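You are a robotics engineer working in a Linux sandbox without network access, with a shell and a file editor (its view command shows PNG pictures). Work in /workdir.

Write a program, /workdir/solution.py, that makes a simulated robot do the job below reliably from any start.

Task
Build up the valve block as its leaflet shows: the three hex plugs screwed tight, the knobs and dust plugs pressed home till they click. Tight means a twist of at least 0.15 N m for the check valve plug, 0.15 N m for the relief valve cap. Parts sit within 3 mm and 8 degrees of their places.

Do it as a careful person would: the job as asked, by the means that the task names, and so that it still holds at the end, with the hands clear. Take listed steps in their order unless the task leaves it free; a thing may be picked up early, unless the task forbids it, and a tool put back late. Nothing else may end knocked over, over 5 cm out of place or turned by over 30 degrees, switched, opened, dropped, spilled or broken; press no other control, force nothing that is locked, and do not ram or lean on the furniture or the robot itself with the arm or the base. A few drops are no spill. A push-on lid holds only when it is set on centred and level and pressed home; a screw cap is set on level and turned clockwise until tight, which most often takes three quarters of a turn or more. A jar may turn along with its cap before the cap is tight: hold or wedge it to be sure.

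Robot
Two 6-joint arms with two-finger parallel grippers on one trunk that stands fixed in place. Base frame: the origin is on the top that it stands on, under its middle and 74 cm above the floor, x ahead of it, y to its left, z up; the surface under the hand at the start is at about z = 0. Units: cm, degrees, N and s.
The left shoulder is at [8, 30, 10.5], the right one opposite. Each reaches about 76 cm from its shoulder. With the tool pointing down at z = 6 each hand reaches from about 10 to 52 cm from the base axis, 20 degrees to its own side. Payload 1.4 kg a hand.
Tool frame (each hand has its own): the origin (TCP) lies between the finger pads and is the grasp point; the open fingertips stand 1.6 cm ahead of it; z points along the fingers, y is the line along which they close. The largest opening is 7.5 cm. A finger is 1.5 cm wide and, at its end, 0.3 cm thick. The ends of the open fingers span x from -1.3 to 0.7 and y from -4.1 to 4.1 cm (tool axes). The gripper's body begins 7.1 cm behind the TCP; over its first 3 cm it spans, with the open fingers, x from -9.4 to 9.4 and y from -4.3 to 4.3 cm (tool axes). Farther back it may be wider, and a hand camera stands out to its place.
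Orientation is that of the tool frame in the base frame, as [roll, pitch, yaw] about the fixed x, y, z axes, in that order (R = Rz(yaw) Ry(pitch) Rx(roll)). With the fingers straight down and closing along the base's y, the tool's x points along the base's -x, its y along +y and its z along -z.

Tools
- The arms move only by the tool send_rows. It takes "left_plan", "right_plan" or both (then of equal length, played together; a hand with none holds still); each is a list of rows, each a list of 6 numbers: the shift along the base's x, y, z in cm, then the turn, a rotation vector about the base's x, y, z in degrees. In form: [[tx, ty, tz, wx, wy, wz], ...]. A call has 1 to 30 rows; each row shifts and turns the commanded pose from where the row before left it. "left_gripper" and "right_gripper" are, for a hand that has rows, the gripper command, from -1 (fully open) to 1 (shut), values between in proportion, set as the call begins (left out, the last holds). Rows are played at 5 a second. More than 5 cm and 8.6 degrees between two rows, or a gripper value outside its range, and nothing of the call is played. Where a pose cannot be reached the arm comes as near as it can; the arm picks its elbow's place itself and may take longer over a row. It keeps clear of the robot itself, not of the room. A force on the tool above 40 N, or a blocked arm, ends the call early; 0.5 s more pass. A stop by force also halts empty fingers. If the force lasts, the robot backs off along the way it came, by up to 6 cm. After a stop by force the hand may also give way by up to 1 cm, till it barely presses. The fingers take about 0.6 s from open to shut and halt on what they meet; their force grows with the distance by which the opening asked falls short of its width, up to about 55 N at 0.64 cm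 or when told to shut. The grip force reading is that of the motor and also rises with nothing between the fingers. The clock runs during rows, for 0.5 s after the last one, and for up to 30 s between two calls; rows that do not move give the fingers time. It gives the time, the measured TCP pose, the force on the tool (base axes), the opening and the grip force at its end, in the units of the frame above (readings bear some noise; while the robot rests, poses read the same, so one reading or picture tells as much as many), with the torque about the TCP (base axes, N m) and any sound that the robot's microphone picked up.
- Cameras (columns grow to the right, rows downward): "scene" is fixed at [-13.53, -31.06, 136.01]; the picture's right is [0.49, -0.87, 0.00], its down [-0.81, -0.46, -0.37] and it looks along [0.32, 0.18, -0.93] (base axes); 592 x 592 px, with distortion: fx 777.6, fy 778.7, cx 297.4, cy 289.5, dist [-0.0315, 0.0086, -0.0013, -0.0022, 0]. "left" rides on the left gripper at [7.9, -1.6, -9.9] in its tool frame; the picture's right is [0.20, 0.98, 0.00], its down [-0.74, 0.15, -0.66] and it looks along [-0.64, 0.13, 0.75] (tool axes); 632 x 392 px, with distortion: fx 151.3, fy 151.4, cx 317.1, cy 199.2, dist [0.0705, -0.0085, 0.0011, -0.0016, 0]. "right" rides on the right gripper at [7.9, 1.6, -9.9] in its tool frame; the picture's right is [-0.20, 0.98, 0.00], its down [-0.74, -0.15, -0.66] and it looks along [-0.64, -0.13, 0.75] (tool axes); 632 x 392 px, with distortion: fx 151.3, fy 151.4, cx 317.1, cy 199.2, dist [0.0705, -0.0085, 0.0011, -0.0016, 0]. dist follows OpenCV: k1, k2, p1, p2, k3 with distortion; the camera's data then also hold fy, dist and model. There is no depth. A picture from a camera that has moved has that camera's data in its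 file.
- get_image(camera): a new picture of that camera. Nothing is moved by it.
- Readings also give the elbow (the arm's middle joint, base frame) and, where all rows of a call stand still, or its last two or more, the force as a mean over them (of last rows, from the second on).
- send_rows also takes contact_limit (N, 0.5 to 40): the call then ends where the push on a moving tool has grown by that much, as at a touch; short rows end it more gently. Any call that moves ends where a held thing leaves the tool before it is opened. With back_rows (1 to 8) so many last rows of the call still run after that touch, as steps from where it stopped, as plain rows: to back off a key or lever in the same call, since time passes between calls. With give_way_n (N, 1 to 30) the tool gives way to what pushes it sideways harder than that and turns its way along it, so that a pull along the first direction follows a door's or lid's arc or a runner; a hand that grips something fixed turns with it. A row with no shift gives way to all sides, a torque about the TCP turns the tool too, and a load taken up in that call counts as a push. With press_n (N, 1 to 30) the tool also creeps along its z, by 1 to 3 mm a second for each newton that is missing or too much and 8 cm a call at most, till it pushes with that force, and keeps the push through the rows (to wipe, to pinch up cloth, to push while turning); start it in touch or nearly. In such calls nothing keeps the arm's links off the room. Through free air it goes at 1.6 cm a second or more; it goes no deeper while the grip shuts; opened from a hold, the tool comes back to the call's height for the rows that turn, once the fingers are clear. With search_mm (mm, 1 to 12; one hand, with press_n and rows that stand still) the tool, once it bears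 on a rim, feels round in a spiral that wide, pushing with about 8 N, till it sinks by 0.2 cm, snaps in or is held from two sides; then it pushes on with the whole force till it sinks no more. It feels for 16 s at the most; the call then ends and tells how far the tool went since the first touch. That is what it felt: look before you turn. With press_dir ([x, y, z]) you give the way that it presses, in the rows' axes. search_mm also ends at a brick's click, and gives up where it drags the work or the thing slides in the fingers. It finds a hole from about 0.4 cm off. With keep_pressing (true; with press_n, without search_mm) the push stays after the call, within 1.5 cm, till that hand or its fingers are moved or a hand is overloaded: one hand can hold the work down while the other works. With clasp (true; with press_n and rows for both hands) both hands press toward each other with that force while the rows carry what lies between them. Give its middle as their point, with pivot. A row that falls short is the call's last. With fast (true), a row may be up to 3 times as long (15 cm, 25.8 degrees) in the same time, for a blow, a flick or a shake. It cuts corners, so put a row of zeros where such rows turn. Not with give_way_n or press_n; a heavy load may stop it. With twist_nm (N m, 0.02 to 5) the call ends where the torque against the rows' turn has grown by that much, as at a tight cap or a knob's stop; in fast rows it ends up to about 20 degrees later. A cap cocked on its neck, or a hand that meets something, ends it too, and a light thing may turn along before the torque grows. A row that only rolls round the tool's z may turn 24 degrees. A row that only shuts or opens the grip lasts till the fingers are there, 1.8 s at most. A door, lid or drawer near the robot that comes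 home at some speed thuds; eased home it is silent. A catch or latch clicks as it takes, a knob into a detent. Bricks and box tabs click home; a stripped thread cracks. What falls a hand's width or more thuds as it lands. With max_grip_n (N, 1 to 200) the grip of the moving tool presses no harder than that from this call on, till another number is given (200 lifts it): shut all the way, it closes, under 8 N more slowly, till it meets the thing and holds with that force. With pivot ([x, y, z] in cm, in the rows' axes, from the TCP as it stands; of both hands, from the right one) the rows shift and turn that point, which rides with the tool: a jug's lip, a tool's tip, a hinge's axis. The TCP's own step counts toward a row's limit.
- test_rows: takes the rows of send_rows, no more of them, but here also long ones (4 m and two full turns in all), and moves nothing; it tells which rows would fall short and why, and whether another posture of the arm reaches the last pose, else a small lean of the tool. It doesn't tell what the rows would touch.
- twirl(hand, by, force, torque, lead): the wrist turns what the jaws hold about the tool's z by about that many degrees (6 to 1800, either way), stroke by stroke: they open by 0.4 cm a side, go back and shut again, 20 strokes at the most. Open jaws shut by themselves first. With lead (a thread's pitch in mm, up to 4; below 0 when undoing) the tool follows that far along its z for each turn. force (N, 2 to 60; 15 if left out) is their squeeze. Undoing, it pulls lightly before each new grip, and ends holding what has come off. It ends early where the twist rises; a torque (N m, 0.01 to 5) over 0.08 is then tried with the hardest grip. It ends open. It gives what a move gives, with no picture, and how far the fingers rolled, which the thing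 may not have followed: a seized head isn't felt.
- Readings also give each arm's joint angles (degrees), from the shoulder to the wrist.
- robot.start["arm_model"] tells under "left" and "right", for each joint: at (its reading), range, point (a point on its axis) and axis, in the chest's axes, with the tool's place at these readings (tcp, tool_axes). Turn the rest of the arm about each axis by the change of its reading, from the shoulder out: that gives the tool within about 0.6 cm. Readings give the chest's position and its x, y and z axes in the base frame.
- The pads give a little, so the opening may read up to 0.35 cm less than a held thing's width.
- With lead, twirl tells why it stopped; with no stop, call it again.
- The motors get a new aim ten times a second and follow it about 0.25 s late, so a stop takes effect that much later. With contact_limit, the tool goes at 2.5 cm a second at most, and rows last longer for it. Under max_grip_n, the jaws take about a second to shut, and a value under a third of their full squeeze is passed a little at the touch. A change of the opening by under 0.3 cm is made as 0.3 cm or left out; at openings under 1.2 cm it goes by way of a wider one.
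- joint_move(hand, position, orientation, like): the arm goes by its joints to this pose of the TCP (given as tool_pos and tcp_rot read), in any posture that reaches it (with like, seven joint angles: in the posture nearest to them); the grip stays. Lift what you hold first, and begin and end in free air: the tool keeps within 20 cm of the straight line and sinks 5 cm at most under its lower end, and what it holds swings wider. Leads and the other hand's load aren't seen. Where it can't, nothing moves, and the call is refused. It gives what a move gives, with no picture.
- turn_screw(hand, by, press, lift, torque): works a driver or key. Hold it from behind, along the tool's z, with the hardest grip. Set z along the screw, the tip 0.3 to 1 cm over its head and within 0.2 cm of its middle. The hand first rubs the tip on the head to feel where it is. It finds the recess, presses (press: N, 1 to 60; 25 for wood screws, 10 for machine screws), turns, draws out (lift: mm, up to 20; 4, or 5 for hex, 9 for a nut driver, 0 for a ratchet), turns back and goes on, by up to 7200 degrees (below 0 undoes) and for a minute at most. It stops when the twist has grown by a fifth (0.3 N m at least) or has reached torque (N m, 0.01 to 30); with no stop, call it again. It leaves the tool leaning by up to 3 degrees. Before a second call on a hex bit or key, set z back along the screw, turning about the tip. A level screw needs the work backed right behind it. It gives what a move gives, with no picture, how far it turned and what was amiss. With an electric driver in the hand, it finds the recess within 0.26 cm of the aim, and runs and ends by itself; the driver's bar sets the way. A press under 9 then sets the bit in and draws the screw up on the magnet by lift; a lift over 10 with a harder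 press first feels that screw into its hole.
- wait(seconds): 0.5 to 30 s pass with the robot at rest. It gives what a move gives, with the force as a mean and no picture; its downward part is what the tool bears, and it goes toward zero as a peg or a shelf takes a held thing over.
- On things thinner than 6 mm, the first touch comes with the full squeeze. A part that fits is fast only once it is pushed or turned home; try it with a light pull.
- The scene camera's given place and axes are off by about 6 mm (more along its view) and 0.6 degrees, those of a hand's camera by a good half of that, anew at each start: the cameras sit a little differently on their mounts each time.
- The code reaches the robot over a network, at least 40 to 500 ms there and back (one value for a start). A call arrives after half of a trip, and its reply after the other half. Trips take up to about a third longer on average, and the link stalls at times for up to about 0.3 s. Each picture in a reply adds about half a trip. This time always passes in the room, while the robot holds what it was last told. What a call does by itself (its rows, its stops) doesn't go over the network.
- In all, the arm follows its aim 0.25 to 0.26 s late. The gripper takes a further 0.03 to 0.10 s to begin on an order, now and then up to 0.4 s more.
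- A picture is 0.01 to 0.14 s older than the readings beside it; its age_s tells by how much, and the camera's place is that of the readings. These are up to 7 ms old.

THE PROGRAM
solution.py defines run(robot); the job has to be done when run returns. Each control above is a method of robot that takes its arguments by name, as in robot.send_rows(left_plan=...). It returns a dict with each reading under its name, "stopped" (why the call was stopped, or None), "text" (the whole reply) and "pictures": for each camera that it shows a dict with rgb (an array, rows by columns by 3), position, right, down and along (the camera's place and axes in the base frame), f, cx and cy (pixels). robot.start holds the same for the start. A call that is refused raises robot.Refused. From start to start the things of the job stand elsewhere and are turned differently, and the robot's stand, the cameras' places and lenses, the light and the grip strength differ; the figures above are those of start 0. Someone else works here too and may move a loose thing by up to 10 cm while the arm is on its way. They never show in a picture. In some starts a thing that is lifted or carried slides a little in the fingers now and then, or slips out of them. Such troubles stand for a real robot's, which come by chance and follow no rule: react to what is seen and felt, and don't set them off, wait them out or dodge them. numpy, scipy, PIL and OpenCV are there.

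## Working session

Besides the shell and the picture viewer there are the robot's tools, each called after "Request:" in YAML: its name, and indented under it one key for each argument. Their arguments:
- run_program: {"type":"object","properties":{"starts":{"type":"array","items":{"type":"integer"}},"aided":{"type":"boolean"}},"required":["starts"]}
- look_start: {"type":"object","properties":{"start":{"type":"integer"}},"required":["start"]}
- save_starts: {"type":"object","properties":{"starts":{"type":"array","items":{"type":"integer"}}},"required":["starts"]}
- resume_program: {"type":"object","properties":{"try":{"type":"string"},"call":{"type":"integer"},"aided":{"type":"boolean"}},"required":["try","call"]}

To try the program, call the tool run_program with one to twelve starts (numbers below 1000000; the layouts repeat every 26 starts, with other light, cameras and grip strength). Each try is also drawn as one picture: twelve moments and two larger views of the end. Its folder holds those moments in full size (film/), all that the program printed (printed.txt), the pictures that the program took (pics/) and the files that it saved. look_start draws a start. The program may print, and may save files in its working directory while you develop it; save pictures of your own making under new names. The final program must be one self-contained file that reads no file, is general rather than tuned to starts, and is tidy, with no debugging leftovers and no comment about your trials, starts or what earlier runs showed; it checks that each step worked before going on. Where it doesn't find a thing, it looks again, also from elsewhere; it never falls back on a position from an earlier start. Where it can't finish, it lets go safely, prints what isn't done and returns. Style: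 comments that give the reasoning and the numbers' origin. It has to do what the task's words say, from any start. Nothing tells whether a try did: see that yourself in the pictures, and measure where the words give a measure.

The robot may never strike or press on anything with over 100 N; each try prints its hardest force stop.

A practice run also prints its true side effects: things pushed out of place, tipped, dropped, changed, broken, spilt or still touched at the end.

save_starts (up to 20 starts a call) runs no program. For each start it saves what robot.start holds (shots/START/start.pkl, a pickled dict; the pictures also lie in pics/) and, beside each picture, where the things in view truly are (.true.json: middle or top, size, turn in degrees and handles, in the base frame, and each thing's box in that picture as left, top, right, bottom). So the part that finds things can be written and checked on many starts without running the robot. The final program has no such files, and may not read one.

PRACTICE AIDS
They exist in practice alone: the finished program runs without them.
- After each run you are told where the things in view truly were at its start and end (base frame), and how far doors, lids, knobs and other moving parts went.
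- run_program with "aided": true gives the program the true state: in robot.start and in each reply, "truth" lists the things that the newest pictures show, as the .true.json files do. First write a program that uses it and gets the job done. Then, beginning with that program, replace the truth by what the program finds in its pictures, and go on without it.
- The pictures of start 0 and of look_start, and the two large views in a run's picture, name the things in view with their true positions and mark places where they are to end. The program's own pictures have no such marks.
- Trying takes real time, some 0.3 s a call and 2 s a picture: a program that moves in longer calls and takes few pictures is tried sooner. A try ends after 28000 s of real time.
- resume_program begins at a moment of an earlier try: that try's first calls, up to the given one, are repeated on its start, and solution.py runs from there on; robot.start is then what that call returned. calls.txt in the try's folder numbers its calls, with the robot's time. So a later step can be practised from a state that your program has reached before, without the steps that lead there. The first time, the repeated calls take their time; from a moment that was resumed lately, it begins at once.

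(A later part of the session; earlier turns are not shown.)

```bash
cd /workdir && cat src/60_look.py; cat dev/lib.py; cat dev/ed.py; cat res.sh build.sh; cat dev/job.py
```

```text
# ---------------------------------------------------------------------------------------------
# Getting about and getting one's bearings
# ---------------------------------------------------------------------------------------------


def aimed(heading, tilt=0.0, roll=0.0):
    """Tool axes: turned about the vertical, the fingertips tilted away from the hand's camera."""
    heading, tilt, roll = (np.asarray(angle, float)[..., None] for angle in (heading, tilt, roll))
    return turn(heading * UP) @ turn(tilt * [0, -1, 0]) @ turn(roll * [1, 0, 0]) @ DOWN


class Bench:
    """The two arms in their room: how they get about, and how they find out where they are."""

    def __init__(self, robot):
        self.robot = robot
        self.arms = [Arm(robot, "left"), Arm(robot, "right")]
        self.room = Room(self.arms)
        self.sightings = []
        self.views = []
        self.able = []  # the arms that are calibrated

    @property
    def block(self):
        return self.room.block

    def travel(self, arm, goal, opening=None, rest=4):
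        """Takes an arm to a posture by a clear way, with the other arm folded away.

        An arm that is held up backs off the way it came, and keeps away from there.
        """
        for other in self.arms:
            if other is not arm and not other.folded and goal is not arm.home:
                self.travel(other, other.home, rest=1)
        for _ in range(3):
            path = np.vstack([arm.joints, self.room.route(arm, goal, max(arm.width, opening or 0))])
            if arm.follow(path[1:], speed=15 if arm.load else 25, rest=rest, opening=opening):
                return
            arm.snags.append(arm.joints)
            way = np.vstack([np.linspace(*leg, 12, endpoint=False) for leg in zip(path, path[1:])])
            away = length(way, arm.joints)
            back = way[:away.argmin() + 1][::-1]
            arm.follow(back[:1 + (length(back, arm.joints) < 7).sum()], speed=10, free=False)
            if length(goal, arm.snags[-1]) < 4:
                break
        raise Trouble(f"the {arm.hand} arm did not get there")

    def view_from(self, arm, goal):
        """A picture from that posture or, if the arm cannot get there, from where it is."""
        with suppress(Trouble):
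            self.travel(arm, goal, WIDE)
        return self.snap(arm)

    def snap(self, arm):
        """A hand's picture, with what its own hand and the rest of the robot hide in it."""
        return self.furnish(arm.picture())

    def furnish(self, view):
        view.hidden = hand_mask(view.arm, view.opening)
        bulks = [[column[4 * (arm is view.arm):] for column in arm.bulk()] for arm in self.arms]
        mast = [np.outer([0, 4, 8, 12, 16, 20], UP), np.array([5.6, 5.6, 3.5, 3.5, 3.5, 3.5])]
        view.bulk = [np.concatenate(column) for column in zip(mast, *bulks)]
        return view

    def lookouts(self, arm, low, high, count=500, heights=(12, 16)):
        """Random postures in free air, with the TCP over that part of the bench."""
        random = self.room.random
        points = np.c_[random.uniform(low, high, (count, 2)), random.uniform(*heights, count)]
        outward = np.degrees(np.arctan2(*(points - arm.base).T[1::-1]))
        axes = turn(outward[:, None] * UP) @ turn(random.uniform(0, 30, (count, 1)) * [0, -1, 0])
        axes = axes @ aimed(random.uniform(-105, 105, count), 0, random.uniform(-8, 8, count))
        joints, reached = arm.solve(points, axes)
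        joints = joints[reached]
        return joints[self.room.clearance(arm, joints, WIDE) > 1.5] if len(joints) else joints

    def sight(self, view, reaches=(4, 2.5, 1.5), spread=(0.15, 0.4)):
        """Fits a hand's view to the block, and learns from it. None if the block is not seen."""
        fitted, agree, share = self.block.fit(view, view.hidden, reaches, spread)
        if agree < 60 or share < 0.5:
            return None
        self.sightings.append((view.arm, view.motors, self.block.local(fitted.eye),
                               self.block.axes.T @ fitted.axes))
        return fitted

    def fitted_view(self, view):
        """A view with its camera's pose fitted to the block, if it shows enough of that."""
        arm, hidden = view.arm, view.hidden.copy()
        for part in self.room.tall() + ([arm.load.posed(*arm.pose())] if arm.load else []):
            outline = part.points(part.kind.rings + [0, 0.15]).reshape(-1, 3)
            fill_hull(hidden, view.pixel(np.maximum(outline, [-99, -99, TOP])))
        fitted, agree, share = self.block.fit(view, hidden)
        return fitted if agree >= 40 and share > 0.4 else view

    def align(self, arm, point):
        """Corrects the arm by a look at the block, for that point near the hand."""
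        view = self.snap(arm)
        fitted = self.fitted_view(view)
        arm.correct(fitted.eye + fitted.axes @ view.axes.T @ (point - view.eye) - point)
        return fitted

    def find_mount(self, arm):
        views = []
        for opening in (WIDE, 0.0, 2.8):
            arm.hold(5, opening)
            views.append(arm.picture())
        fit_mount(arm, views)

    def calibrate_arm(self, arm):
        """Looks at the block from six unlike postures and fits the joints' offsets to that."""
        middle = self.block.origin[:2]
        postures = self.lookouts(arm, middle - [16, 22], middle + [12, 22], 900)
        hidden = hand_mask(arm, WIDE)
        worth = np.array([self.block.in_sight(view, hidden).sum()
                          / max(norm(view.eye - self.block.origin), 17) ** 2
                          for view in map(arm.view_from, postures)])
        if (worth > 0.2).sum() < 6:
            return False
        postures = postures[worth >= max(0.2, np.sort(worth)[-40:][0])]
        visited, good = [arm.joints], 0
        for _ in range(12):
            apart = np.min([norm((postures - joints) * [1, 1, 1, 1, 1, 0.4])
                            for joints in visited], axis=0)
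            goal = postures[apart.argmax() if good else apart.argmin() if len(visited) == 1
                            else self.room.random.integers(len(postures))]
            visited.append(goal)
            view = self.view_from(arm, goal)
            self.views.append(view)
            if not (good and self.sight(view, (7, 5, 3, 2, 1.5), (0.5, 1.0))):
                found = spot_block(view, hidden)
                if found is None:
                    continue
                block, fitted = found
                self.sightings.append((arm, view.motors, block.local(fitted.eye),
                                       block.axes.T @ fitted.axes))
            calibrate(self.arms, self.block, self.sightings)
            good += 1
            if good == 6:
                break
        return good >= 3

    def find_block(self):
        """The block, roughly: from the pictures at hand, or else by looking about."""
        found = spot_block(View(self.robot.start["pictures"]["scene"]))
        for attempt in range(16):
            if found:
                return found[0]
            arm = self.arms[attempt % 2]
            postures = self.lookouts(arm, [14, -40], [30, 40], 200)
            target = [26, (0, -10, 10, -25, -20, 25, 30, -35)[attempt // 2], TOP]
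            hidden = hand_mask(arm, WIDE)
            probe = Block(*target[:2], 0)
            worth = [probe.in_sight(view, hidden).sum() / max(norm(view.eye - target), 24) ** 2
                     for view in map(arm.view_from, postures)]
            found = spot_block(self.view_from(arm, postures[np.argmax(worth)]), hidden)
        raise Trouble("the block was not found")

    def bearings(self):
        for arm in self.arms:
            self.find_mount(arm)
        self.room.block = self.find_block()
        for arm in sorted(self.arms, key=lambda arm: norm(arm.base - self.block.origin)):
            if self.calibrate_arm(arm):
                self.able.append(arm)
        for view in self.views:
            view.eye, view.axes = view.arm.camera(view.motors + view.arm.offsets)
        for arm in self.able:
            arm.tint = bench_tint([view for view in self.views if view.arm is arm], self.block)
        self.views = [view for view in self.views if view.arm in self.able]
        for view in self.views:
            view.cache.clear()

    @staticmethod
    def preview(arm, joints, hidden):
        """What the hand's camera would see from a posture; only its own hand counts as in the way."""
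        view = arm.view_from(joints)
        view.hidden, view.bulk = hidden, ((), ())
        return view

    def ground_seen(self, view, cells):
        """Which cells, 1 cm over what parts stand on, a view shows from near and steeply enough.

        Once the furniture is known, grey parts there would also have to stand out against it.
        """
        way = cells - view.eye
        good = view.holds(cells, 12) & (norm(way) < 33) & (-way[:, 2] > 0.55 * norm(way))
        good &= lookup(view.hidden, view.pixel(cells)) == 0
        good &= ~self.room.behind_block(view.eye, cells, 0.2)
        for height in np.unique(cells[good, 2]) if self.room.surveyed else ():
            these = good & (cells[:, 2] == height)
            probes = cells[these, None] + np.outer([0, 1], UP)
            good[these] = ~self.room.unclear(view, probes, height - 1, grey=True).any(1)
        return good

    def survey(self, middle=None, radius=np.inf, views=()):
        """Yields new views till they and the given ones show that part of the bench."""
        x, y = np.meshgrid(np.arange(2, 58 if self.room.surveyed else 52, 1.5),
                           np.arange(-47, 43, 1.5) + self.block.origin[1])
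        cells = np.c_[x.ravel(), y.ravel(), np.zeros(x.size)]
        cells[:, 2] = self.room.level(cells) + 1
        cells = cells[box_distance(cells, *self.room.body()[0]) > 0.8]
        cells = cells[cells[:, 2] < TRAY_TOP + 2]
        if middle is None:
            cells = cells[cells[:, 0] > 4]
        else:
            cells = cells[norm((cells - middle)[:, :2]) < radius]
        for arm in self.arms:
            cells = cells[norm(cells - arm.base) > 6]
        if not len(cells):
            return
        unseen = np.ones(len(cells), bool)
        for view in views:
            unseen &= ~self.ground_seen(view, cells)
        nearest = np.array([norm(cells - arm.base) for arm in self.able]).argmin(0)
        for arm in sorted(self.able, key=lambda arm: -norm(arm.joints - arm.home)):
            own = nearest == self.able.index(arm)
            if (own & unseen).sum() < 3:
                continue
            hidden, spots = hand_mask(arm, WIDE, 8), cells[own, :2]
            postures = self.lookouts(arm, spots.min(0) - 10, spots.max(0) + 10, 800)
            sees = np.array([self.ground_seen(self.preview(arm, joints, hidden), cells)
                             for joints in postures]).reshape(-1, len(cells))
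            while (gain := (sees & unseen & own).sum(1)).max(initial=0) >= 3:
                best = (gain / (norm(postures - arm.joints) + 300)).argmax()
                view = self.view_from(arm, postures[best])
                unseen &= ~(self.ground_seen(view, cells) | sees[best])
                yield view

    def look_at(self, part, unlike=()):
        """A near view of a part from a free posture, if possible from another side than these."""
        level, grey = self.room.level(part.centre), part.kind.colour in GREYS
        probes = part.centre + np.vstack([np.zeros(3), part.kind.radius * circle(6)])
        options = []
        for arm in self.able:
            hidden = hand_mask(arm, WIDE, 6)
            for joints in self.lookouts(arm, part.centre[:2] - 14, part.centre[:2] + 14, 300,
                                        (level + 5, 14)):
                view = self.preview(arm, joints, hidden)
                way = view.eye - part.centre
                if view.holds(probes, 25).all():
                    clear = 1 - self.room.unclear(view, probes, level, grey).mean()
                    fresh = min([0.8] + [norm(unit(way) - unit(other.eye - part.centre))
                                         for other in unlike])
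                    options.append((clear ** 3 * (0.3 + fresh) / max(norm(way), 15), arm, joints))
        if not options:
            raise Trouble(f"there is no view of the {part.kind.name}")
        return self.view_from(*max(options, key=lambda option: option[0])[1:])
import glob,sys
_src=''.join(open(f).read()+'\n\n' for f in sorted(glob.glob('/workdir/src/*.py')))
open('/workdir/dev/_all.py','w').write(_src)
from _all import *
from util import mont,pics
import pickle
np.set_printoptions(linewidth=200,suppress=True,precision=2)
def start(s): return pickle.load(open(f'/workdir/shots/{s%26}/start.pkl','rb'))
def rpy(a): return Rotation.from_euler('xyz',a,degrees=True).as_matrix()
import os
class Run:
    def __init__(s,name):
        if isinstance(name,tuple): name=f'{name[0]:03d}_start{name[1]}'
        s.name=name; s.dir=f'/workdir/runs/{name}'; s.__dict__.update(pickle.load(open(s.dir+'/log.pkl','rb')))
        s.files=[f for f in sorted(os.listdir(s.dir+'/pics'),key=lambda f:int(f.split('_')[0])) if f.endswith('.png') and not f.startswith('000_')]
        s.picrep=[e for e in s.log if e[0]=='get_image']; s.files=s.files[len(s.files)-len(s.picrep):]
        e=s.extra
        while 'from' in e:
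            d=pickle.load(open(f"/workdir/runs/{e['from'][0]}/log.pkl",'rb')); s.start=d['start']; e=d['extra']
        s.arms={h:Arm(s,h) for h in('left','right')}
        for h,t in s.extra.get('tint',{}).items(): s.arms[h].tint=t
        if 'offsets' in s.extra:
            for h,a in s.arms.items(): a.offsets=s.extra['offsets'][h]; a.mount=s.extra['mount'][h]; a.shift=s.extra.get('shift',{}).get(h,np.zeros(3))
            s.block=Block(*s.extra['block'])
        s.vd={v['number']:v for v in s.views}
    def rgb(s,n): return np.ascontiguousarray(cv2.imread(s.dir+'/pics/'+s.files[n-1])[:,:,::-1])
    def view(s,n,final=True):
        p=dict(list(s.picrep[n-1][2]['pictures'].values())[0]); p['rgb']=s.rgb(n); v=View(p); v.number=n
        if n in s.vd:
            d=s.vd[n]; v.arm=s.arms[d['hand']]; v.motors=d['motors']; v.opening=d['opening']; v.truth=d['truth']
            v.eye,v.axes=v.arm.camera(v.motors+v.arm.offsets) if final else (d['eye'],d['axes'])
        return v
def crop(v,p,half=2.6,size=110,up=UP):
    """virtual pinhole view centred on p, world-up upright"""
    z=unit(p-v.eye); x=unit(np.cross(z,up)); y=np.cross(z,x); g=np.linspace(-half,half,size)
    P=p+g[None,:,None]*x+g[:,None,None]*y; px=v.pixel(P).astype(np.float32)
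    return cv2.remap(v.rgb,px[...,0],px[...,1],cv2.INTER_CUBIC)
def things(r):
    T=[]
    for d in r.views:
        for t in (d['truth'] or []):
            if not any(t['name']==u['name'] and norm(np.array(t['centre'])-u['centre'])<1 for u in T): T.append(t)
    return T
def bench(r):
    """Bench with the run's final calibration and all views furnished"""
    b=Bench.__new__(Bench); b.arms=list(r.arms.values()); b.room=Room(b.arms); b.room.block=r.block; b.views=[]; b.able=b.arms
    for n,d in r.vd.items():
        last=[e for e in r.log[:d['call']] if 'left_tool_pos' in e[2]]
        for a in b.arms:
            if last: a.read(last[-1][2])
        b.views.append(b.furnish(r.view(n)))
    for a in b.arms: a.tint=bench_tint([v for v in b.views if v.arm is a],r.block)
    return b
RUNS=[(9,4),(9,12)]+[(10,s) for s in (26,34,41,43,45,50)]
class _NoRobot:
    def test_rows(s,**k): return {'text':'ok'}
def snapshot(run,n,cls=None):
    import _all
    class U(pickle.Unpickler):
        def persistent_load(s,p):
            if p[0]=='robot': return _NoRobot()
            if p[0]=='kind': return next(k for k in KINDS if k.name==p[1])
            return getattr(_all,p[1])
    job,t=U(open(f'/workdir/runs/{run}/snap_{n}.pkl','rb')).load()
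    return job,t
def show(patch,part,size=150):
    """picture+overlay | colour | edges"""
    im=patch.cut(patch.view.rgb).astype(np.float32); im=np.clip(im*min(150/np.median(im),2.0),0,255); e=patch.clues(part.kind)/patch.step**2
    z=lambda a:cv2.resize(np.clip(a,0,255).astype(np.uint8),(size,size),interpolation=cv2.INTER_CUBIC)
    d=cv2.resize(patch.drawing(part),(size,size),interpolation=cv2.INTER_LINEAR); ed=cv2.Canny((d*100).astype(np.uint8),60,100)>0
    a=z(im); o=a.copy(); o[ed]=(0,255,0)
    c=z(np.dstack([(e[...,0]+part.kind.faint)*255]*2+[(e[...,0]+part.kind.faint)*255*patch.known])); g=z(np.dstack([np.hypot(e[...,1],e[...,2])*255]*3))
    return [a,o,c,g]
_B={}
def scene(rn):
    if rn not in _B:
        r=Run(rn); b=bench(r); V=[v for v in b.views if v.opening>7 and v.eye[2]>14]; find_furniture(b.room,V); _B[rn]=(r,b,V,Finder(b.room))
    return _B[rn]
Grip.__new__.__defaults__=(0,0,0,0)
def edit(path,*pairs):
    path=path if path.startswith('/') else __import__('glob').glob('/workdir/src/'+path+'*')[0]
    s=open(path).read()
    for p in pairs:
        if len(p)==2:
            a,b=p; assert s.count(a)==1,(path,a,s.count(a)); s=s.replace(a,b)
        else:
            a,z,b=p; assert s.count(a)==1,(path,a,s.count(a)); i=s.index(a); j=s.index(z,i+1) if z else len(s); s=s[:i]+b+s[j:]
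    open(path,'w').write(s)
#!/bin/bash
# usage: res.sh run call [extra.py]  (build for resume_program)
cd /workdir; ./build.sh dev/job.py $3; echo "RESUME=('$1',$2)" >> solution.py
#!/bin/bash
# usage: build.sh [dev/expN.py]   (no argument: final program)
cd /workdir
python - "$@" <<'P'
import glob,sys
s='\n\n'.join(open(f).read() for f in sorted(glob.glob('src/*.py')))
if len(sys.argv)>1:
    s=s.replace('def run(robot)','def _run(robot)')+'\n\n'+open('dev/harness.py').read()+'\n\n'+''.join(open(f).read()+'\n' for f in sys.argv[1:])
open('solution.py','w').write(s)
compile(s,'solution.py','exec')
P
# ---- tracing of the real job (dev only)
Grip.__new__.__defaults__=(0,0,0,0)
def _t(p,name,lim=99):
    T=[t for t in (_STATE['truth'] or []) if name.endswith(t['name'])]
    t=min(T,key=lambda t:norm(p-t['centre'])) if T else None
    return t if t is not None and norm(p-t['centre'])<lim else None
def _s(x):
    if isinstance(x,Part): return f"<{x.kind.name} {np.round(x.centre,2)} t{tilt_of(x.axis):.0f} g{x.gain:.1f} m{x.match:.2f}>"
    if isinstance(x,Arm): return x.hand
    if isinstance(x,Seat): return f"[{x.kind.name} {x.bore[1]:+.1f}]"
    if isinstance(x,Grip): return f"grip({x.arm.hand} tilt {tilt_of(-x.axes[:,2]):.0f} op {x.opening:.1f} direct {x.direct} askew {x.askew} risk {x.risk:.1f} left {x.left:.0f} q {np.round(x.joints[0])})"
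    if isinstance(x,View): return f"pic{getattr(x,'number','')}"
    if isinstance(x,Kind): return x.name
    if isinstance(x,(tuple,list)): return ' '.join(_s(y) for y in x[:6])
    if isinstance(x,np.ndarray): return str(np.round(x,2)) if x.size<=3 else ''
    return str(x)[:120]
def _trace(cls,name,after=None,before=None,quiet=False):
    f=cls.__dict__.get(name)
    if f is None: return
    def g(self,*a,**k):
        if before: before(self,*a)
        try: r=f(self,*a,**k)
        except Trouble as e:
            if not hasattr(e,'seen'): note('  !!',name,type(e).__name__,e); e.seen=1
            raise
        except Exception as e:
            if not hasattr(e,'seen'): note('  !! BUG',name,type(e).__name__,e,_tb.format_exc()[-700:].replace('\n',' // ')); e.seen=1
            raise
        x=after(self,r,*a) if after else ''
        if not quiet: note('  '+name,_s(a),'->',_s(r),'|',x if x is not None else '')
        return r
    setattr(cls,name,g)
def _vs(part):
    t=part and _t(part.centre,part.kind.name,12)
    return t and f"truth-belief {np.round(t['centre']-part.centre,2)} tilt {t['tilt']}"
def _held(job,arm,err=0):
    if arm.load is None: return ''
    p,A=arm.pose(); c=arm.load.posed(p,A).centre+err; t=_t(c,arm.load.kind.name,4)
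    return f"pic{_STATE['pics']} w {arm.width} "+(f"truth-belief(tool) {np.round((t['centre']-c)@A,2)} tilt {t['tilt']}" if t else '')
_snap=Bench.snap
def _sn(self,arm):
    v=_snap(self,arm); _LASTV[0]=v; d=_VIEWS[-1]
    d.update(load=None if arm.load is None else (arm.load.kind.name,arm.load.centre.copy(),arm.load.axis.copy()),why=[f.name for f in _tb.extract_stack()[-7:-1] if f.name!='g'],
             parts=[(p.kind.name,p.centre.copy(),p.axis.copy(),p.perched) for p in self.room.parts],fitted=[(p.kind.name,p.centre.copy()) for p in self.room.fitted],seat=_STATE.get('seat'))
    return v
Bench.snap=_sn
def _fit0(job,seat):
    _STATE['seat']=(seat.kind.name,seat.bore); note('FIT',_s(seat),'cpu',round(_time.process_time()))
    if SNAPS: save(job,_s(seat))
def _fit1(job,r,seat):
    t=_t(seat.part().centre,seat.kind.name,5); return f"pic{_STATE['pics']} "+(f"truth {np.round(t['centre']-seat.part().centre,2)} tilt {t['tilt']}" if t else 'no truth')
_trace(Job,'fit',_fit1,_fit0)
_trace(Job,'tighten',lambda j,r,seat:(j.snap(max(j.arms,key=lambda a:norm(a.joints-a.home))) and _fit1(j,r,seat)))
_trace(Job,'is_tight',lambda j,r,arm:(j.twist(arm),arm.width))
def _again(j,arm): return f' local {np.round(arm.local,2)}'
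_inh=Finder.in_hand; _LASTV=[0]
_trace(Job,'hover',lambda j,r,arm,seat:_held(j,arm)+_again(j,arm))
_trace(Handler,'touch'); _trace(Job,'over'); _trace(Job,'centre_ring'); _trace(Job,'ring_offset',lambda j,r,arm,seat:_fit1(j,r,seat)); _trace(Job,'has_dropped'); _trace(Handler,'take_stock',before=lambda j,*a:note('  STOCK'),quiet=True); _trace(Handler,'examine')
_loc=Finder.locate
def _lo(f,views,part,*a):
    r=_loc(f,views,part,*a)
    if _tb.extract_stack()[-2].name in('take',): note('    look',_s(r),'shift',r and r.centre-part.centre,_vs(r))
    return r
Finder.locate=_lo
_trace(Job,'lower'); _trace(Job,'press_home'); _trace(Job,'recover',before=lambda j,*a:note('  RECOVER'),quiet=True)
_trace(Handler,'plan_grip',quiet=True); _trace(Handler,'set_down'); _trace(Handler,'search',before=lambda j,*a:note('  SEARCH',_s(a)))
_trace(Handler,'take',lambda j,r,grip,*a:_held(j,grip.arm)); _trace(Bench,'look_at'); _trace(Bench,'travel',quiet=True); _trace(Handler,'fetch',quiet=True)
_trace(Finder,'recheck',lambda f,r,part,view:str(_vs(r or part))+(' DOUBT' if r and r.doubtful else ''))
_trace(Finder,'find_hole',lambda f,r,k,v:k.axis); _trace(Handler,'plan_rest')
_trace(Finder,'in_hand',lambda f,r,arm,*a:f"shift {np.round(r.centre-arm.load.centre,2)}")
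_trace(Arm,'push',lambda a,r,*x:(a.load.posed(*a.pose()).at(0).round(2).tolist(),a.reply[a.hand+'_wrist_force'],a.reply.get('heard'),a.width))
_h=Job.height; _HC=[0]
def _hh(arm):
    r=_h(arm)
    if _HC[0]!=_STATE['calls']: note('    height',r,arm.load.posed(*arm.pose()).at(0),arm.reply[arm.hand+'_wrist_force'],arm.reply.get('heard') or '')
    _HC[0]=_STATE['calls']; return r
Job.height=staticmethod(_hh)
_send=Arm.send
def _sd(self,*a,**k):
    try: return _send(self,*a,**k)
    finally:
        r=self.reply
        if r['stopped'] and 'torque grew' not in r['stopped'] or 'out of reach' in r['text']: note('    STOP',self.hand,r['stopped'],[l for l in r['text'].split('\n') if 'reach' in l])
        if r.get('heard'): note('    heard',r['heard'])
Arm.send=_sd
SNAPS=True
def _prep(job,r): 
    keep(job); note('block',job.block.origin,'able',[a.hand for a in job.able],'cpu',round(_time.process_time()))
    for p in job.room.parts: note('   ',_s(p))
_trace(Job,'prepare',_prep,quiet=True)
def _main(robot):
    if 'RESUME' in globals():
        job=load(robot,*RESUME); keep(job)
        try: job.build(); print('built')
        except Trouble as e: print('Not done:',e)
        job.stand_back()
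    elif 'MODE' in globals(): MODE(robot)
    else: _run(robot)
```

```bash
cd /workdir && cat src/10_base.py src/20_arm.py
```

```text
"""Builds up the valve block in the order of its leaflet.

Units are cm, degrees and N. A pose is a position and a rotation matrix in the base frame.
"""
import copy
import re
from collections import namedtuple
from contextlib import suppress
from functools import cache, partial
from itertools import product

import cv2
import numpy as np
from scipy.ndimage import map_coordinates
from scipy.optimize import least_squares, linear_sum_assignment
from scipy.sparse.csgraph import dijkstra
from scipy.spatial.transform import Rotation

UP = np.array([0.0, 0.0, 1.0])
DOWN = np.diag([-1.0, 1.0, -1.0])  # fingers straight down, closing along the base's y


class Trouble(Exception):
    """A step did not work; the caller may look again and try anew."""


class Dropped(Trouble):
    """A held part has left the fingers."""


# A fit that is left without data, as by a blocked view, is a reason to look again as well.
SETBACKS = (Trouble, ValueError, IndexError, cv2.error)


def turn(vector):
    """Rotation matrices of rotation vectors in degrees (any leading shape)."""
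    vector = np.asarray(vector, float)
    flat = Rotation.from_rotvec(vector.reshape(-1, 3), degrees=True).as_matrix()
    return flat.reshape(vector.shape[:-1] + (3, 3))


def turn_of(matrix):
    """Rotation vectors in degrees of rotation matrices (any leading shape)."""
    flat = Rotation.from_matrix(matrix.reshape(-1, 3, 3)).as_rotvec(degrees=True)
    return flat.reshape(matrix.shape[:-2] + (3,))


def norm(vector):
    return np.linalg.norm(vector, axis=-1)


def unit(vector):
    return vector / (norm(vector)[..., None] + 1e-12)


def apply(matrix, vector):
    return (matrix @ np.asarray(vector, float)[..., None])[..., 0]


def transposed(matrix):
    return np.swapaxes(matrix, -1, -2)


def circle(count):
    angle = np.arange(count) * 2 * np.pi / count
    return np.c_[np.cos(angle), np.sin(angle), np.zeros(count)]


def ramp(value, low, high):
    return np.clip((value - low) / (high - low), 0, 1)


def sample(image, pixels):
    return map_coordinates(image, [pixels[..., 1], pixels[..., 0]], order=1, mode="nearest")


class View:
    """A picture with its lens and its camera's pose."""

    # The hand lens's polynomial folds back beyond this squared radius, which is just
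    # outside the picture's corners.
    FOLD = 6.5

    def __init__(self, picture):
        self.rgb = np.ascontiguousarray(picture["rgb"])
        self.eye = np.array(picture["position"], float)
        axes = np.array([picture["right"], picture["down"], picture["along"]], float).T
        self.axes = Rotation.from_matrix(axes).as_matrix()
        self.focal = np.array([picture["f"], picture.get("fy", picture["f"])], float)
        self.centre = np.array([picture["cx"], picture["cy"]], float)
        self.lens = np.array(picture.get("dist", np.zeros(5)), float)
        self.size = np.array(self.rgb.shape[1::-1])
        self.up = UP
        self.cache = {}

    def moved(self, step, pivot):
        """The same picture with the camera shifted by step[:3] and turned by step[3:]."""
        other, spin = copy.copy(self), turn(step[3:])
        other.axes = spin @ self.axes
        other.eye = pivot + spin @ (self.eye - pivot) + step[:3]
        return other

    def _bend(self, x, y):
        k1, k2, p1, p2, k3 = self.lens
        r2 = np.minimum(x * x + y * y, self.FOLD)
        gain = 1 + r2 * (k1 + r2 * (k2 + r2 * k3))
        x, y = np.clip(x, -3, 3), np.clip(y, -3, 3)
        return gain, 2 * p1 * x * y + p2 * (r2 + 2 * x * x), p1 * (r2 + 2 * y * y) + 2 * p2 * x * y

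    def pixel(self, points):
        local = (np.asarray(points, float) - self.eye) @ self.axes
        depth = np.maximum(local[..., 2], 0.05)
        x, y = local[..., 0] / depth, local[..., 1] / depth
        gain, dx, dy = self._bend(x, y)
        return np.stack([x * gain + dx, y * gain + dy], -1) * self.focal + self.centre

    def ray(self, pixels):
        bent = (np.asarray(pixels, float) - self.centre) / self.focal
        x, y = bent[..., 0], bent[..., 1]
        for _ in range(10):
            gain, dx, dy = self._bend(x, y)
            x, y = (bent[..., 0] - dx) / gain, (bent[..., 1] - dy) / gain
        return unit(np.stack([x, y, np.ones_like(x)], -1) @ self.axes.T)

    def ground(self, pixels, height):
        """Where the pixels' rays meet the level plane at that height."""
        ray = self.ray(pixels)
        return self.eye + ray * ((height - self.eye[2]) / np.minimum(ray[..., 2], -1e-3))[..., None]

    def holds(self, points, border=4):
        pixels = self.pixel(points)
        ahead = (np.asarray(points) - self.eye) @ self.axes[:, 2] > 1
        return ahead & ((pixels >= border) & (pixels < self.size - 1 - border)).all(-1)
# ---------------------------------------------------------------------------------------------
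# The hand and the arm
# ---------------------------------------------------------------------------------------------

TIP = 1.6  # the fingertips stand this far ahead of the TCP
WIDE = 7.5  # the largest opening
# A finger's shape, measured in pictures of the hand: tool z, back edge x, thickness.
# Its front edge is straight.
FINGER = np.array([
    [1.6, -0.45, 0.21], [0.5, -1.35, 0.39], [-0.5, -2.22, 0.53], [-1.5, -3.09, 0.74],
    [-3.0, -4.5, 1.34], [-4.3, -6.4, 1.84], [-5.5, -9.4, 2.6], [-7.0, -9.4, 2.8]])
FRONT = 0.66


def finger_at(z):
    """Back edge and thickness of a finger at that tool z."""
    return (np.interp(-z, -FINGER[:, 0], FINGER[:, 1]), np.interp(-z, -FINGER[:, 0], FINGER[:, 2]))


def fingertips(opening):
    """The corners with which the fingertips touch, in the tool frame."""
    return np.array([[x, sign * (opening / 2 + 0.1), TIP + 0.15]
                     for x in (FRONT, FINGER[0, 1]) for sign in (-1, 1)])


@cache
def hand_balls(side):
    """Balls that fill the shut hand: x, y, z, radius, and the share of the opening added to y.

    The fingertips touch 0.15 cm before they seem to. Away from them the balls are padded, as
    the hand's lean is known less well there.
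    """
    fingers = []
    for z in (TIP, 1.1, 0.4, -0.3, -1.1, -2.0, -3.0, -4.2, -5.6):
        back, thick = finger_at(z)
        radius = max(thick / 2, 0.15)
        count = int(np.clip((FRONT - back) / (0.5 + radius), 2, 5)) + 1
        for x, sign in product(np.linspace(FRONT - radius, back + radius, count), (-1, 1)):
            fingers.append([x, sign * radius, z, radius + 0.04 * (TIP - z), sign / 2])
    body = [[x, y, -8.0, 1.7] for x in (-0.4, -3.0, -5.8, -8.4) for y in (-3.5, 0, 3.5)]
    body += [[-4.4, 0, -11.5, 3.5], [-4.4, 0, -15.0, 3.5], [-8.0, 0, -9.8, 2.2]]
    body += [[7.9, -1.6 * side, -10.5, 2.1], [4.8, -1.1 * side, -11.2, 1.2],
             [2.0, -0.6 * side, -11.4, 1.2]]  # the camera and its stalk
    return np.array(fingers + [ball + [0] for ball in body])


class Arm:
    """One arm: its kinematics, and moves that make up for its soft, sticky joints.

    Joint angles here are the true ones: the motors' readings plus offsets found by camera.
    """

    # A link comes to rest this far short of its command (degrees, measured on free moves).
    # Most of that is friction, which the motor's reading shows; the backlash it does not show.
    PLAY = np.array([0.45, 0.85, 0.97, 0.68, 0.73, 0.62])
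    LEADS = np.array([PLAY, -PLAY])  # what commands add to rising and to falling angles
    BACKLASH = np.array([0.14, 0.01, 0.04, 0.04, 0.1, 0.06])
    STIFFNESS = np.array([80.0, 80, 80, 10, 10, 10])  # N m a radian, from torque and trail
    FRICTION = 7.5  # N: the most that the force reads in free air; of that, 2.5 N are upward
    LEVER = 15.0  # cm that weigh as much as a radian in the inverse kinematics

    def __init__(self, robot, hand):
        self.robot, self.hand = robot, hand
        self.side = 1 if hand == "left" else -1
        model = robot.start["arm_model"][hand]
        self.used = [i for i, (low, high) in enumerate(model["range"]) if high > low]
        chest = np.array(robot.start["chest position"])
        self.rest = np.array(model["at"])[self.used]
        self.limits = np.array(model["range"])[self.used]
        self.points = np.array(model["point"])[self.used] + chest
        self.spindles = unit(np.array(model["axis"])[self.used])
        self.crosses = np.array([np.cross(np.eye(3), axis) for axis in self.spindles])
        self.rest_point = np.array(model["tcp"]) + chest
        self.rest_axes = Rotation.from_matrix(np.array(model["tool_axes"]).T).as_matrix()
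        self.base = self.points[0] * [1, 1, 0]
        # In this posture the arm is folded over its own foot, out of the other's way.
        self.home = np.array([-18.0 * self.side - 12, -25, 100, 80, 90, 0])
        self.offsets = np.zeros(6)
        self.shift = np.zeros(3)  # of the whole arm, in the base frame
        self.local = np.zeros(3)  # the part of that shift which holds only where the hand is now
        self.mount = np.zeros(6)  # the camera's shift and turn off its nominal mount
        self.motors = self.rest.copy()
        self.load, self.held_width = None, 0.0  # the part in the fingers, posed in the tool frame
        self.heard = ""
        self.orders = {}  # what the next call is to set
        self.snags = []  # postures in which something unforeseen has held it up
        self.read(robot.start)
        self.command = self.raw.copy()  # the commanded pose, as joint angles
        self.leads = self.LEADS.copy()
        self.lens = View(robot.start["pictures"][hand])
        self.given_axes = self.read_axes.T @ self.lens.axes
        # The mount as the robot's description gives it.
        self.nominal_eye = np.array([7.9, -1.62 * self.side, -9.91])

    # -- kinematics

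    def chain(self, joints):
        """The TCP's pose and each joint's point and axis, for any stack of joint angles."""
        angle = np.radians(np.asarray(joints, float) - self.rest)[..., None, None]
        spin = np.broadcast_to(np.eye(3), angle.shape[:-3] + (3, 3))
        shift = np.broadcast_to(self.shift, angle.shape[:-3] + (3,))
        points, axes = [], []
        for i, (point, cross) in enumerate(zip(self.points, self.crosses)):
            points.append(spin @ point + shift)
            axes.append(spin @ self.spindles[i])
            part = angle[..., i, :, :]
            spin = spin @ (np.eye(3) + np.sin(part) * cross + (1 - np.cos(part)) * (cross @ cross))
            shift = points[-1] - spin @ point
        return (spin @ self.rest_point + shift, spin @ self.rest_axes,
                np.stack(points, -2), np.stack(axes, -2))

    def pose(self, joints=None):
        return self.chain(self.joints if joints is None else joints)[:2]

    @property
    def joints(self):
        return self.motors + self.offsets

    def solve(self, point, axes, seed=None, margin=2.5, rounds=14):
        """Joint angles for poses (any stack), and whether each pose is reached.

        The margin to the joints' ends leaves room for the play that commands add.
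        """
        point, axes = np.asarray(point, float), np.asarray(axes, float)
        shape = np.broadcast_shapes(point.shape[:-1], axes.shape[:-2])
        low, high = self.limits.T + self.offsets + np.array([[margin], [-margin]])
        if seed is None:
            seed = self._seed(np.broadcast_to(point, shape + (3,)), axes)
        joints = np.broadcast_to(seed, shape + (6,)).copy()
        for count in range(rounds + 1):
            now, now_axes, points, spindles = self.chain(joints)
            twist = np.radians(turn_of(axes @ transposed(now_axes))) * self.LEVER
            error = np.concatenate([point - now, twist], -1)
            if count == rounds or norm(error).max() < 0.002:
                break
            rows = np.concatenate([np.cross(spindles, now[..., None, :] - points),
                                   spindles * self.LEVER], -1)
            step = np.degrees(np.linalg.solve(rows @ transposed(rows) + 0.2 * np.eye(6),
                                              rows @ error[..., None])[..., 0])
            step *= np.minimum(1, 30 / (np.abs(step).max(-1, keepdims=True) + 1e-9))
            joints = np.clip(joints + step, low, high)
        return joints, norm(error) < 0.03

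    def _seed(self, point, axes):
        """The rest posture, swung toward the wrist's place and rolled to the wanted heading."""
        wrist = point + apply(axes, self.rest_axes.T @ (self.points[4] * [0, 0, 1]
                              + self.points[5] * [1, 1, 0] - self.rest_point)) - self.base
        swing = np.degrees(np.arctan2(wrist[..., 1], wrist[..., 0]))
        change = axes @ self.rest_axes.T
        heading = np.degrees(np.arctan2(change[..., 1, 0] - change[..., 0, 1],
                                        change[..., 0, 0] + change[..., 1, 1]))
        seed = np.broadcast_to(self.rest, swing.shape + (6,)).copy()
        seed[..., 0] += swing * np.sign(self.spindles[0, 2])
        seed[..., 5] += ((heading - swing + 180) % 360 - 180) * np.sign(self.spindles[5, 2])
        return seed

    def balls(self, joints, opening, load=None):
        """Centres and radii of balls that fill the hand, its load, the wrist and the forearm."""
        point, axes, points, _ = self.chain(joints)
        local = hand_balls(self.side)
        if load is not None:
            local = np.vstack([local, np.pad(load.balls(), [(0, 0), (0, 1)])])
        spread = np.multiply.outer(opening, local[:, 4:]) * axes[..., None, :, 1]
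        centres = point[..., None, :] + local[:, :3] @ transposed(axes) + spread
        elbow, wrist = points[..., 2, :], points[..., 3, :]
        links = np.stack([points[..., 4, :], wrist, (2 * wrist + elbow) / 3,
                          (wrist + 2 * elbow) / 3, elbow], -2)
        return np.concatenate([centres, links], -2), np.r_[local[:, 3], 4.5, 5.5, 4.0, 4.0, 5.5]

    def own_gap(self, joints):
        """How far the hand is from where the robot stops it short of its own body.

        The robot's padded shapes, as fitted to the answers of test_rows; good to 0.7 cm.
        """
        point, axes, points, _ = self.chain(joints)
        balls = np.array([[8.5, -2.0 * self.side, -12.0, 2.8], [-9.0, 0, -17.5, 2.5]] + [
            [x, sign * y, z, radius] for sign in (-1, 1) for x, y, z, radius in (
                (-0.6, 5.2, -6.1, 2.9), (-7.2, 4.5, -6.1, 3.5), (-0.4, 3.6, -0.7, 2.8))])
        centres = point[..., None, :] + balls[:, :3] @ transposed(axes)
        gaps = []
        rods = [(points[..., 1, None, :], points[..., 2, None, :], 3.5),
                (np.array([-0.6, 0, 0]), np.array([-0.6, 0, 4.7]), 4.3)]
        for base in (self.base, self.base * [1, -1, 1]):
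            rods.append((base + [0, -7, 4.2], base + [0, 7, 4.2], 3.1))
        for start, end, radius in rods:
            share = ((centres - start) * (end - start)).sum(-1) / norm(end - start) ** 2
            nearest = start + np.clip(share, 0, 1)[..., None] * (end - start)
            gaps.append((norm(centres - nearest) - radius - balls[:, 3]).min(-1))
        return np.min(gaps, axis=0)

    @property
    def folded(self):
        return np.abs(self.joints - self.home).max() < 6

    def bulk(self, joints=None):
        """A few big balls round the whole arm, for the other arm to avoid."""
        point, axes, points, _ = self.chain(self.joints if joints is None else joints)
        hand = point + np.array([[-1, 0, -2], [-5, 0, -7], [-4.4, 0, -14], [7, 0, -10.5]]) @ axes.T
        share = np.linspace(0, 1, 6)[:, None]
        links = [points[i] + share * (points[i + 1] - points[i]) for i in (1, 2)]
        foot = self.base + [[0, 0, 1], [0, 0, 5]]
        return np.vstack([hand, foot] + links), np.r_[5.5, 6.5, 5, 3, np.full(14, 5.0)]

    # -- readings and pictures

    def read(self, reply):
        self.reply = reply
        self.width = reply[self.hand + "_width"]
        self.force = np.array(reply[self.hand + "_wrist_force"])
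        self.heard += reply.get("heard") or ""
        self.read_axes = Rotation.from_euler("xyz", reply[self.hand + "_tcp_rot"],
                                             degrees=True).as_matrix()
        # The TCP's reading has finer digits than the joints' readings.
        seed = np.array(reply[self.hand + "_joint angles"])[self.used]
        self.raw = self.solve(reply[self.hand + "_tool_pos"] + self.shift, self.read_axes, seed,
                              margin=-20, rounds=3)[0]
        self.motors = np.clip(self.motors, self.raw - self.BACKLASH, self.raw + self.BACKLASH)

    def correct(self, error):
        """Takes in that the hand is really that far from where it was thought to be."""
        self.shift, self.local = self.shift + error, self.local + error

    def camera(self, joints, mount=None):
        """The hand camera's pose at these joint angles."""
        mount = self.mount if mount is None else mount
        point, axes = self.pose(joints)
        eye = self.nominal_eye + self.given_axes @ mount[:3]
        return point + axes @ eye, axes @ self.given_axes @ turn(mount[3:])

    def view_from(self, joints):
        """A view without a picture, to work out what the camera would see from there."""
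        view = copy.copy(self.lens)
        view.eye, view.axes = self.camera(joints)
        return view

    def in_tool(self, view, mount=None):
        """The same picture with the camera posed in the tool frame."""
        mount = self.mount if mount is None else mount
        local = copy.copy(view)
        local.eye = self.nominal_eye + self.given_axes @ mount[:3]
        local.axes = self.given_axes @ turn(mount[3:])
        local.up = self.pose()[1][2]
        return local

    def picture(self):
        view = View(self.robot.get_image(camera=self.hand)["pictures"][self.hand])
        # The wrist creeps on after a move; the picture's own axes tell how far.
        _, axes, _, spindles = self.chain(self.raw)
        creep = turn_of(view.axes @ (axes @ self.given_axes).T)
        self.raw[3:] += np.linalg.lstsq(spindles[3:].T, creep, rcond=0.05)[0]
        self.motors = np.clip(self.motors, self.raw - self.BACKLASH, self.raw + self.BACKLASH)
        view.arm, view.motors, view.opening = self, self.motors.copy(), self.width
        view.eye, view.axes = self.camera(self.joints)
        return view

    # -- moves

    def send(self, rows, opening=None, **options):
        if opening is not None:
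            options[self.hand + "_gripper"] = float(np.clip(1 - 2 * opening / WIDE, -1, 1))
        options[self.hand + "_plan"] = [[round(float(v), 4) for v in row] for row in rows]
        try:
            self.read(self.robot.send_rows(**options, **self.orders))
            self.orders = {}
        except self.robot.Refused as refusal:
            raise Trouble(f"the robot refused a move: {refusal}") from refusal
        if self.reply["stopped"]:  # the robot then takes the measured pose as its command
            self.command = self.raw.copy()
        if self.load is not None and ("left the tool" in (self.reply["stopped"] or "")
                                      or self.width < 0.4 * self.held_width):
            raise Dropped(f"the {self.load.kind.name} has left the fingers")
        return self.reply

    def hold(self, rows, opening=None):
        self.send(np.zeros((rows, 6)), opening)

    def shut(self, squeeze, opening=0.0):
        self.orders = dict(max_grip_n=squeeze)
        self.hold(7, opening)

    def let_go(self, opening):
        """Opens the fingers. Rubber would spring out of a firm grip, so that is eased first."""
        eased = self.load is not None and self.load.kind in RINGS
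        self.load = None
        if eased:
            self.shut(2)
        self.hold(4, opening)
        self.orders = dict(max_grip_n=200)  # lifts the limit, but only once the fingers are off

    def rows_through(self, commands):
        """Rows that lead from the commanded pose through these commanded joint angles."""
        points, axes = self.pose(np.vstack([self.command, commands]))
        return np.c_[np.diff(points, axis=0), turn_of(axes[1:] @ transposed(axes[:-1]))]

    def follow(self, path, speed=20.0, rest=2, opening=None, free=True, **options):
        """Goes through these joint angles at up to that speed (cm/s).

        Each joint is commanded past its goal by its lead, the way it is going. A free move,
        which is to touch nothing, shows what the leads are in that posture. Tells whether the
        hand got there.
        """
        path, commands = np.vstack([self.joints, path]), [self.command]
        far = np.abs(path[-1] - path[0]).max() > 8
        if far:  # what was learnt here says little about there
            self.leads = 0.4 * self.leads + 0.6 * self.LEADS
        for start, goal in zip(path, path[1:]):
            heading = np.sign(goal - start) * (np.abs(goal - start) > 0.04)
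            lead = np.choose(heading.astype(int), [self.leads.mean(0), *self.leads], mode="wrap")
            count = self.row_count(start, goal, min(speed / 5, 3.6), 6.0)
            aims = np.clip(np.linspace(start, goal, count + 1)[1:] - self.offsets + lead,
                           *(self.limits.T + [[0.3], [-0.3]]))
            count = self.row_count(commands[-1], aims[0], 4.8, 8.4)  # a row's limits: 5 and 8.6
            commands += [*np.linspace(commands[-1], aims[0], count + 1)[1:], *aims[1:]]
        commands, short = commands[1:] + commands[-1:] * rest, False
        while commands and not short:
            batch, commands = commands[:30], commands[30:]
            rows, self.command = self.rows_through(batch), batch[-1]
            if self.send(rows, opening, **options)["stopped"]:
                return False
            short = "out of reach" in self.reply["text"]
        if short:  # the robot has taken its command back to what it can reach
            self.command = np.clip(self.command, self.motors - self.PLAY, self.motors + self.PLAY)
        if short or free and norm(self.force) > self.FRICTION + 2 * far:  # more while it moves
            return norm(self.pose()[0] - self.pose(goal)[0]) < (0.9 if short and far else 0.5)
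        if free and far and rest:
            self.check_command(heading * (np.abs(goal - start) > 2))
        if free and rest >= 3:
            self.learn(heading, heading * (self.joints - start) > 0.03)
        return True

    def row_count(self, start, goal, shift, swing):
        """How many rows of at most that shift and swing lead from one posture to another."""
        points, axes = self.pose(np.linspace(start, goal, 9))
        return 1 + int(8 * max(norm(np.diff(points, axis=0)).max() / shift,
                               norm(turn_of(axes[1:] @ transposed(axes[:-1]))).max() / swing))

    def check_command(self, heading):
        """Sets the reckoned command right by how the joints trail it after a long move.

        Rows are only steps, and under load the robot may ease its command without telling.
        Up to 0.6 cm of a mismatch is more likely the ripple of the joints' friction.
        """
        trail = self.command - self.motors
        excess = trail - np.where(heading, heading * self.PLAY, trail.clip(-self.PLAY, self.PLAY))
        mismatch = norm(self.pose(self.command)[0] - self.pose(self.command - excess)[0])
        self.command = self.command - excess * (0.12 + 0.78 * ramp(mismatch, 0.6, 1.3))

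    def learn(self, heading, moved):
        """Takes how far the joints trail now as their leads; one that stuck needs more."""
        trail = self.command - self.motors
        for leads, sign in zip(self.leads, (1, -1)):
            leads += (heading == sign) * np.where(moved, 0.7 * (trail - leads), 0.12 * sign)
        # The dead band cannot be much narrower or wider than it usually is, nor far off.
        excess = self.leads[0] - self.leads[1]
        excess -= np.clip(excess, 1.2 * self.PLAY, 3.2 * self.PLAY)
        self.leads += excess * [-1 * (heading < 0), 1 * (heading > 0)]
        self.leads = np.clip(self.leads, self.LEADS - 1.3, self.LEADS + 1.3)

    def line(self, point, axes, seed=None):
        """Joint angles along the straight way to a pose, or None where it leaves the reach."""
        seed = self.joints if seed is None else seed
        start, start_axes = self.pose(seed)
        swing = turn_of(axes @ start_axes.T)
        count = int(max(norm(point - start) / 1.5, norm(swing) / 10)) + 1
        share = np.arange(1, count + 1)[:, None] / count
        path, reached = self.solve(start + share * (point - start),
                                   turn(share * swing) @ start_axes, seed, margin=0.8)
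        return path if reached.all() else None

    def slide(self, point, axes, **options):
        path = self.line(point, axes)
        if path is None:
            raise Trouble("the pose is out of reach")
        return self.follow(path, **options)

    def miss(self, point, axes, spot):
        """How far a spot of the tool is from where that pose puts it, and the angle left."""
        now, now_axes = self.pose()
        return point + axes @ spot - now - now_axes @ spot, norm(turn_of(axes @ now_axes.T))

    def rise(self, height):
        """Goes up by that much along the fingers' faces, or as far as the reach allows."""
        point, axes = self.pose()
        way = unit(UP - axes[2, 1] * axes[:, 1])
        for share in (1, 0.7, 0.4):
            path = self.line(point + share * height * way, axes)
            if path is not None:
                return self.follow(path, speed=6.0, rest=2, free=False)
        return False

    def feel(self, step, depth, firm=False):
        """Goes down by steps till something bears the tool; gives the pose at that touch.

        Friction can feign a light touch, so a firm one has to last through one more step.
        """
        (point, axes), touch = self.pose(), None
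        for drop in np.arange(step, depth + 1.2, step):
            before = self.pose()[0][2]
            if touch is None and before < point[2] - depth:
                break
            self.slide(point - drop * UP, axes, speed=3.0, rest=2, free=False)
            stuck = before - self.pose()[0][2] < 0.4 * step
            if self.force[2] <= (3.5 if stuck else self.FRICTION):
                touch = None
            elif firm and touch is None and self.force[2] < 9:
                touch = self.pose()
            else:
                return touch or self.pose()
        return touch

    def push(self, joints, force):
        """Presses straight down from that posture, by bending each joint for its own share."""
        point, _, points, spindles = self.chain(joints)
        torques = np.cross(spindles, point - points) @ (-force * UP) / 100
        return self.follow([joints + np.degrees(torques / self.STIFFNESS)], speed=3.0, free=False)

    def settle(self, point, axes, within=0.07, spot=(0, 0, TIP), height=0.25):
        """Brings a spot of the tool onto the vertical through where that pose puts it.

        The last tenths of a millimetre are made with the wrist alone, whose lever is short.
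        """
        spot = np.asarray(spot, float)
        for _ in range(6):
            off, angle = self.miss(point, axes, spot)
            if norm(off[:2]) > 0.35 or abs(off[2]) > height or angle > 2:
                moved = self.slide(point, axes, speed=5.0, rest=3)
            elif norm(off[:2]) > within:
                now, now_axes, points, spindles = self.chain(self.joints)
                ease = np.array([0.25, 0.05, 0.05, 1.0, 1.0, 0.3])
                pull = np.cross(spindles, now + now_axes @ spot - points)[:, :2].T * ease
                step = np.degrees(ease * (np.linalg.pinv(pull) @ off[:2]))
                moved = self.follow([self.joints + step], rest=3)
            else:
                return True
            if not moved:
                break
        return False

    def can_reach(self, path, slack=0.6, sink=0.6):
        """Whether the robot lets the hand pass these postures, with room round the last one.

        It knows best where it would meet its own body, so it is asked wherever that is near.
        """
        path = np.asarray(path)
        point, axes = self.pose(path[-1])
        around = self.solve(point + slack * circle(4) - sink * UP, axes, path[-1], margin=0)[0]
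        path = np.vstack([path, around])
        if self.own_gap(path).min() > 1.6:
            return True
        way_there = np.linspace(self.joints, path[0], 6)[1:-1]
        rows = self.rows_through(np.vstack([way_there, path]) - self.offsets)
        text = self.robot.test_rows(**{self.hand + "_plan": rows.round(3).tolist()})["text"]
        short = re.findall(r"\d+", text.split("(")[0]) if "fall short" in text else []
        return all(int(row) <= len(way_there) for row in short)
```

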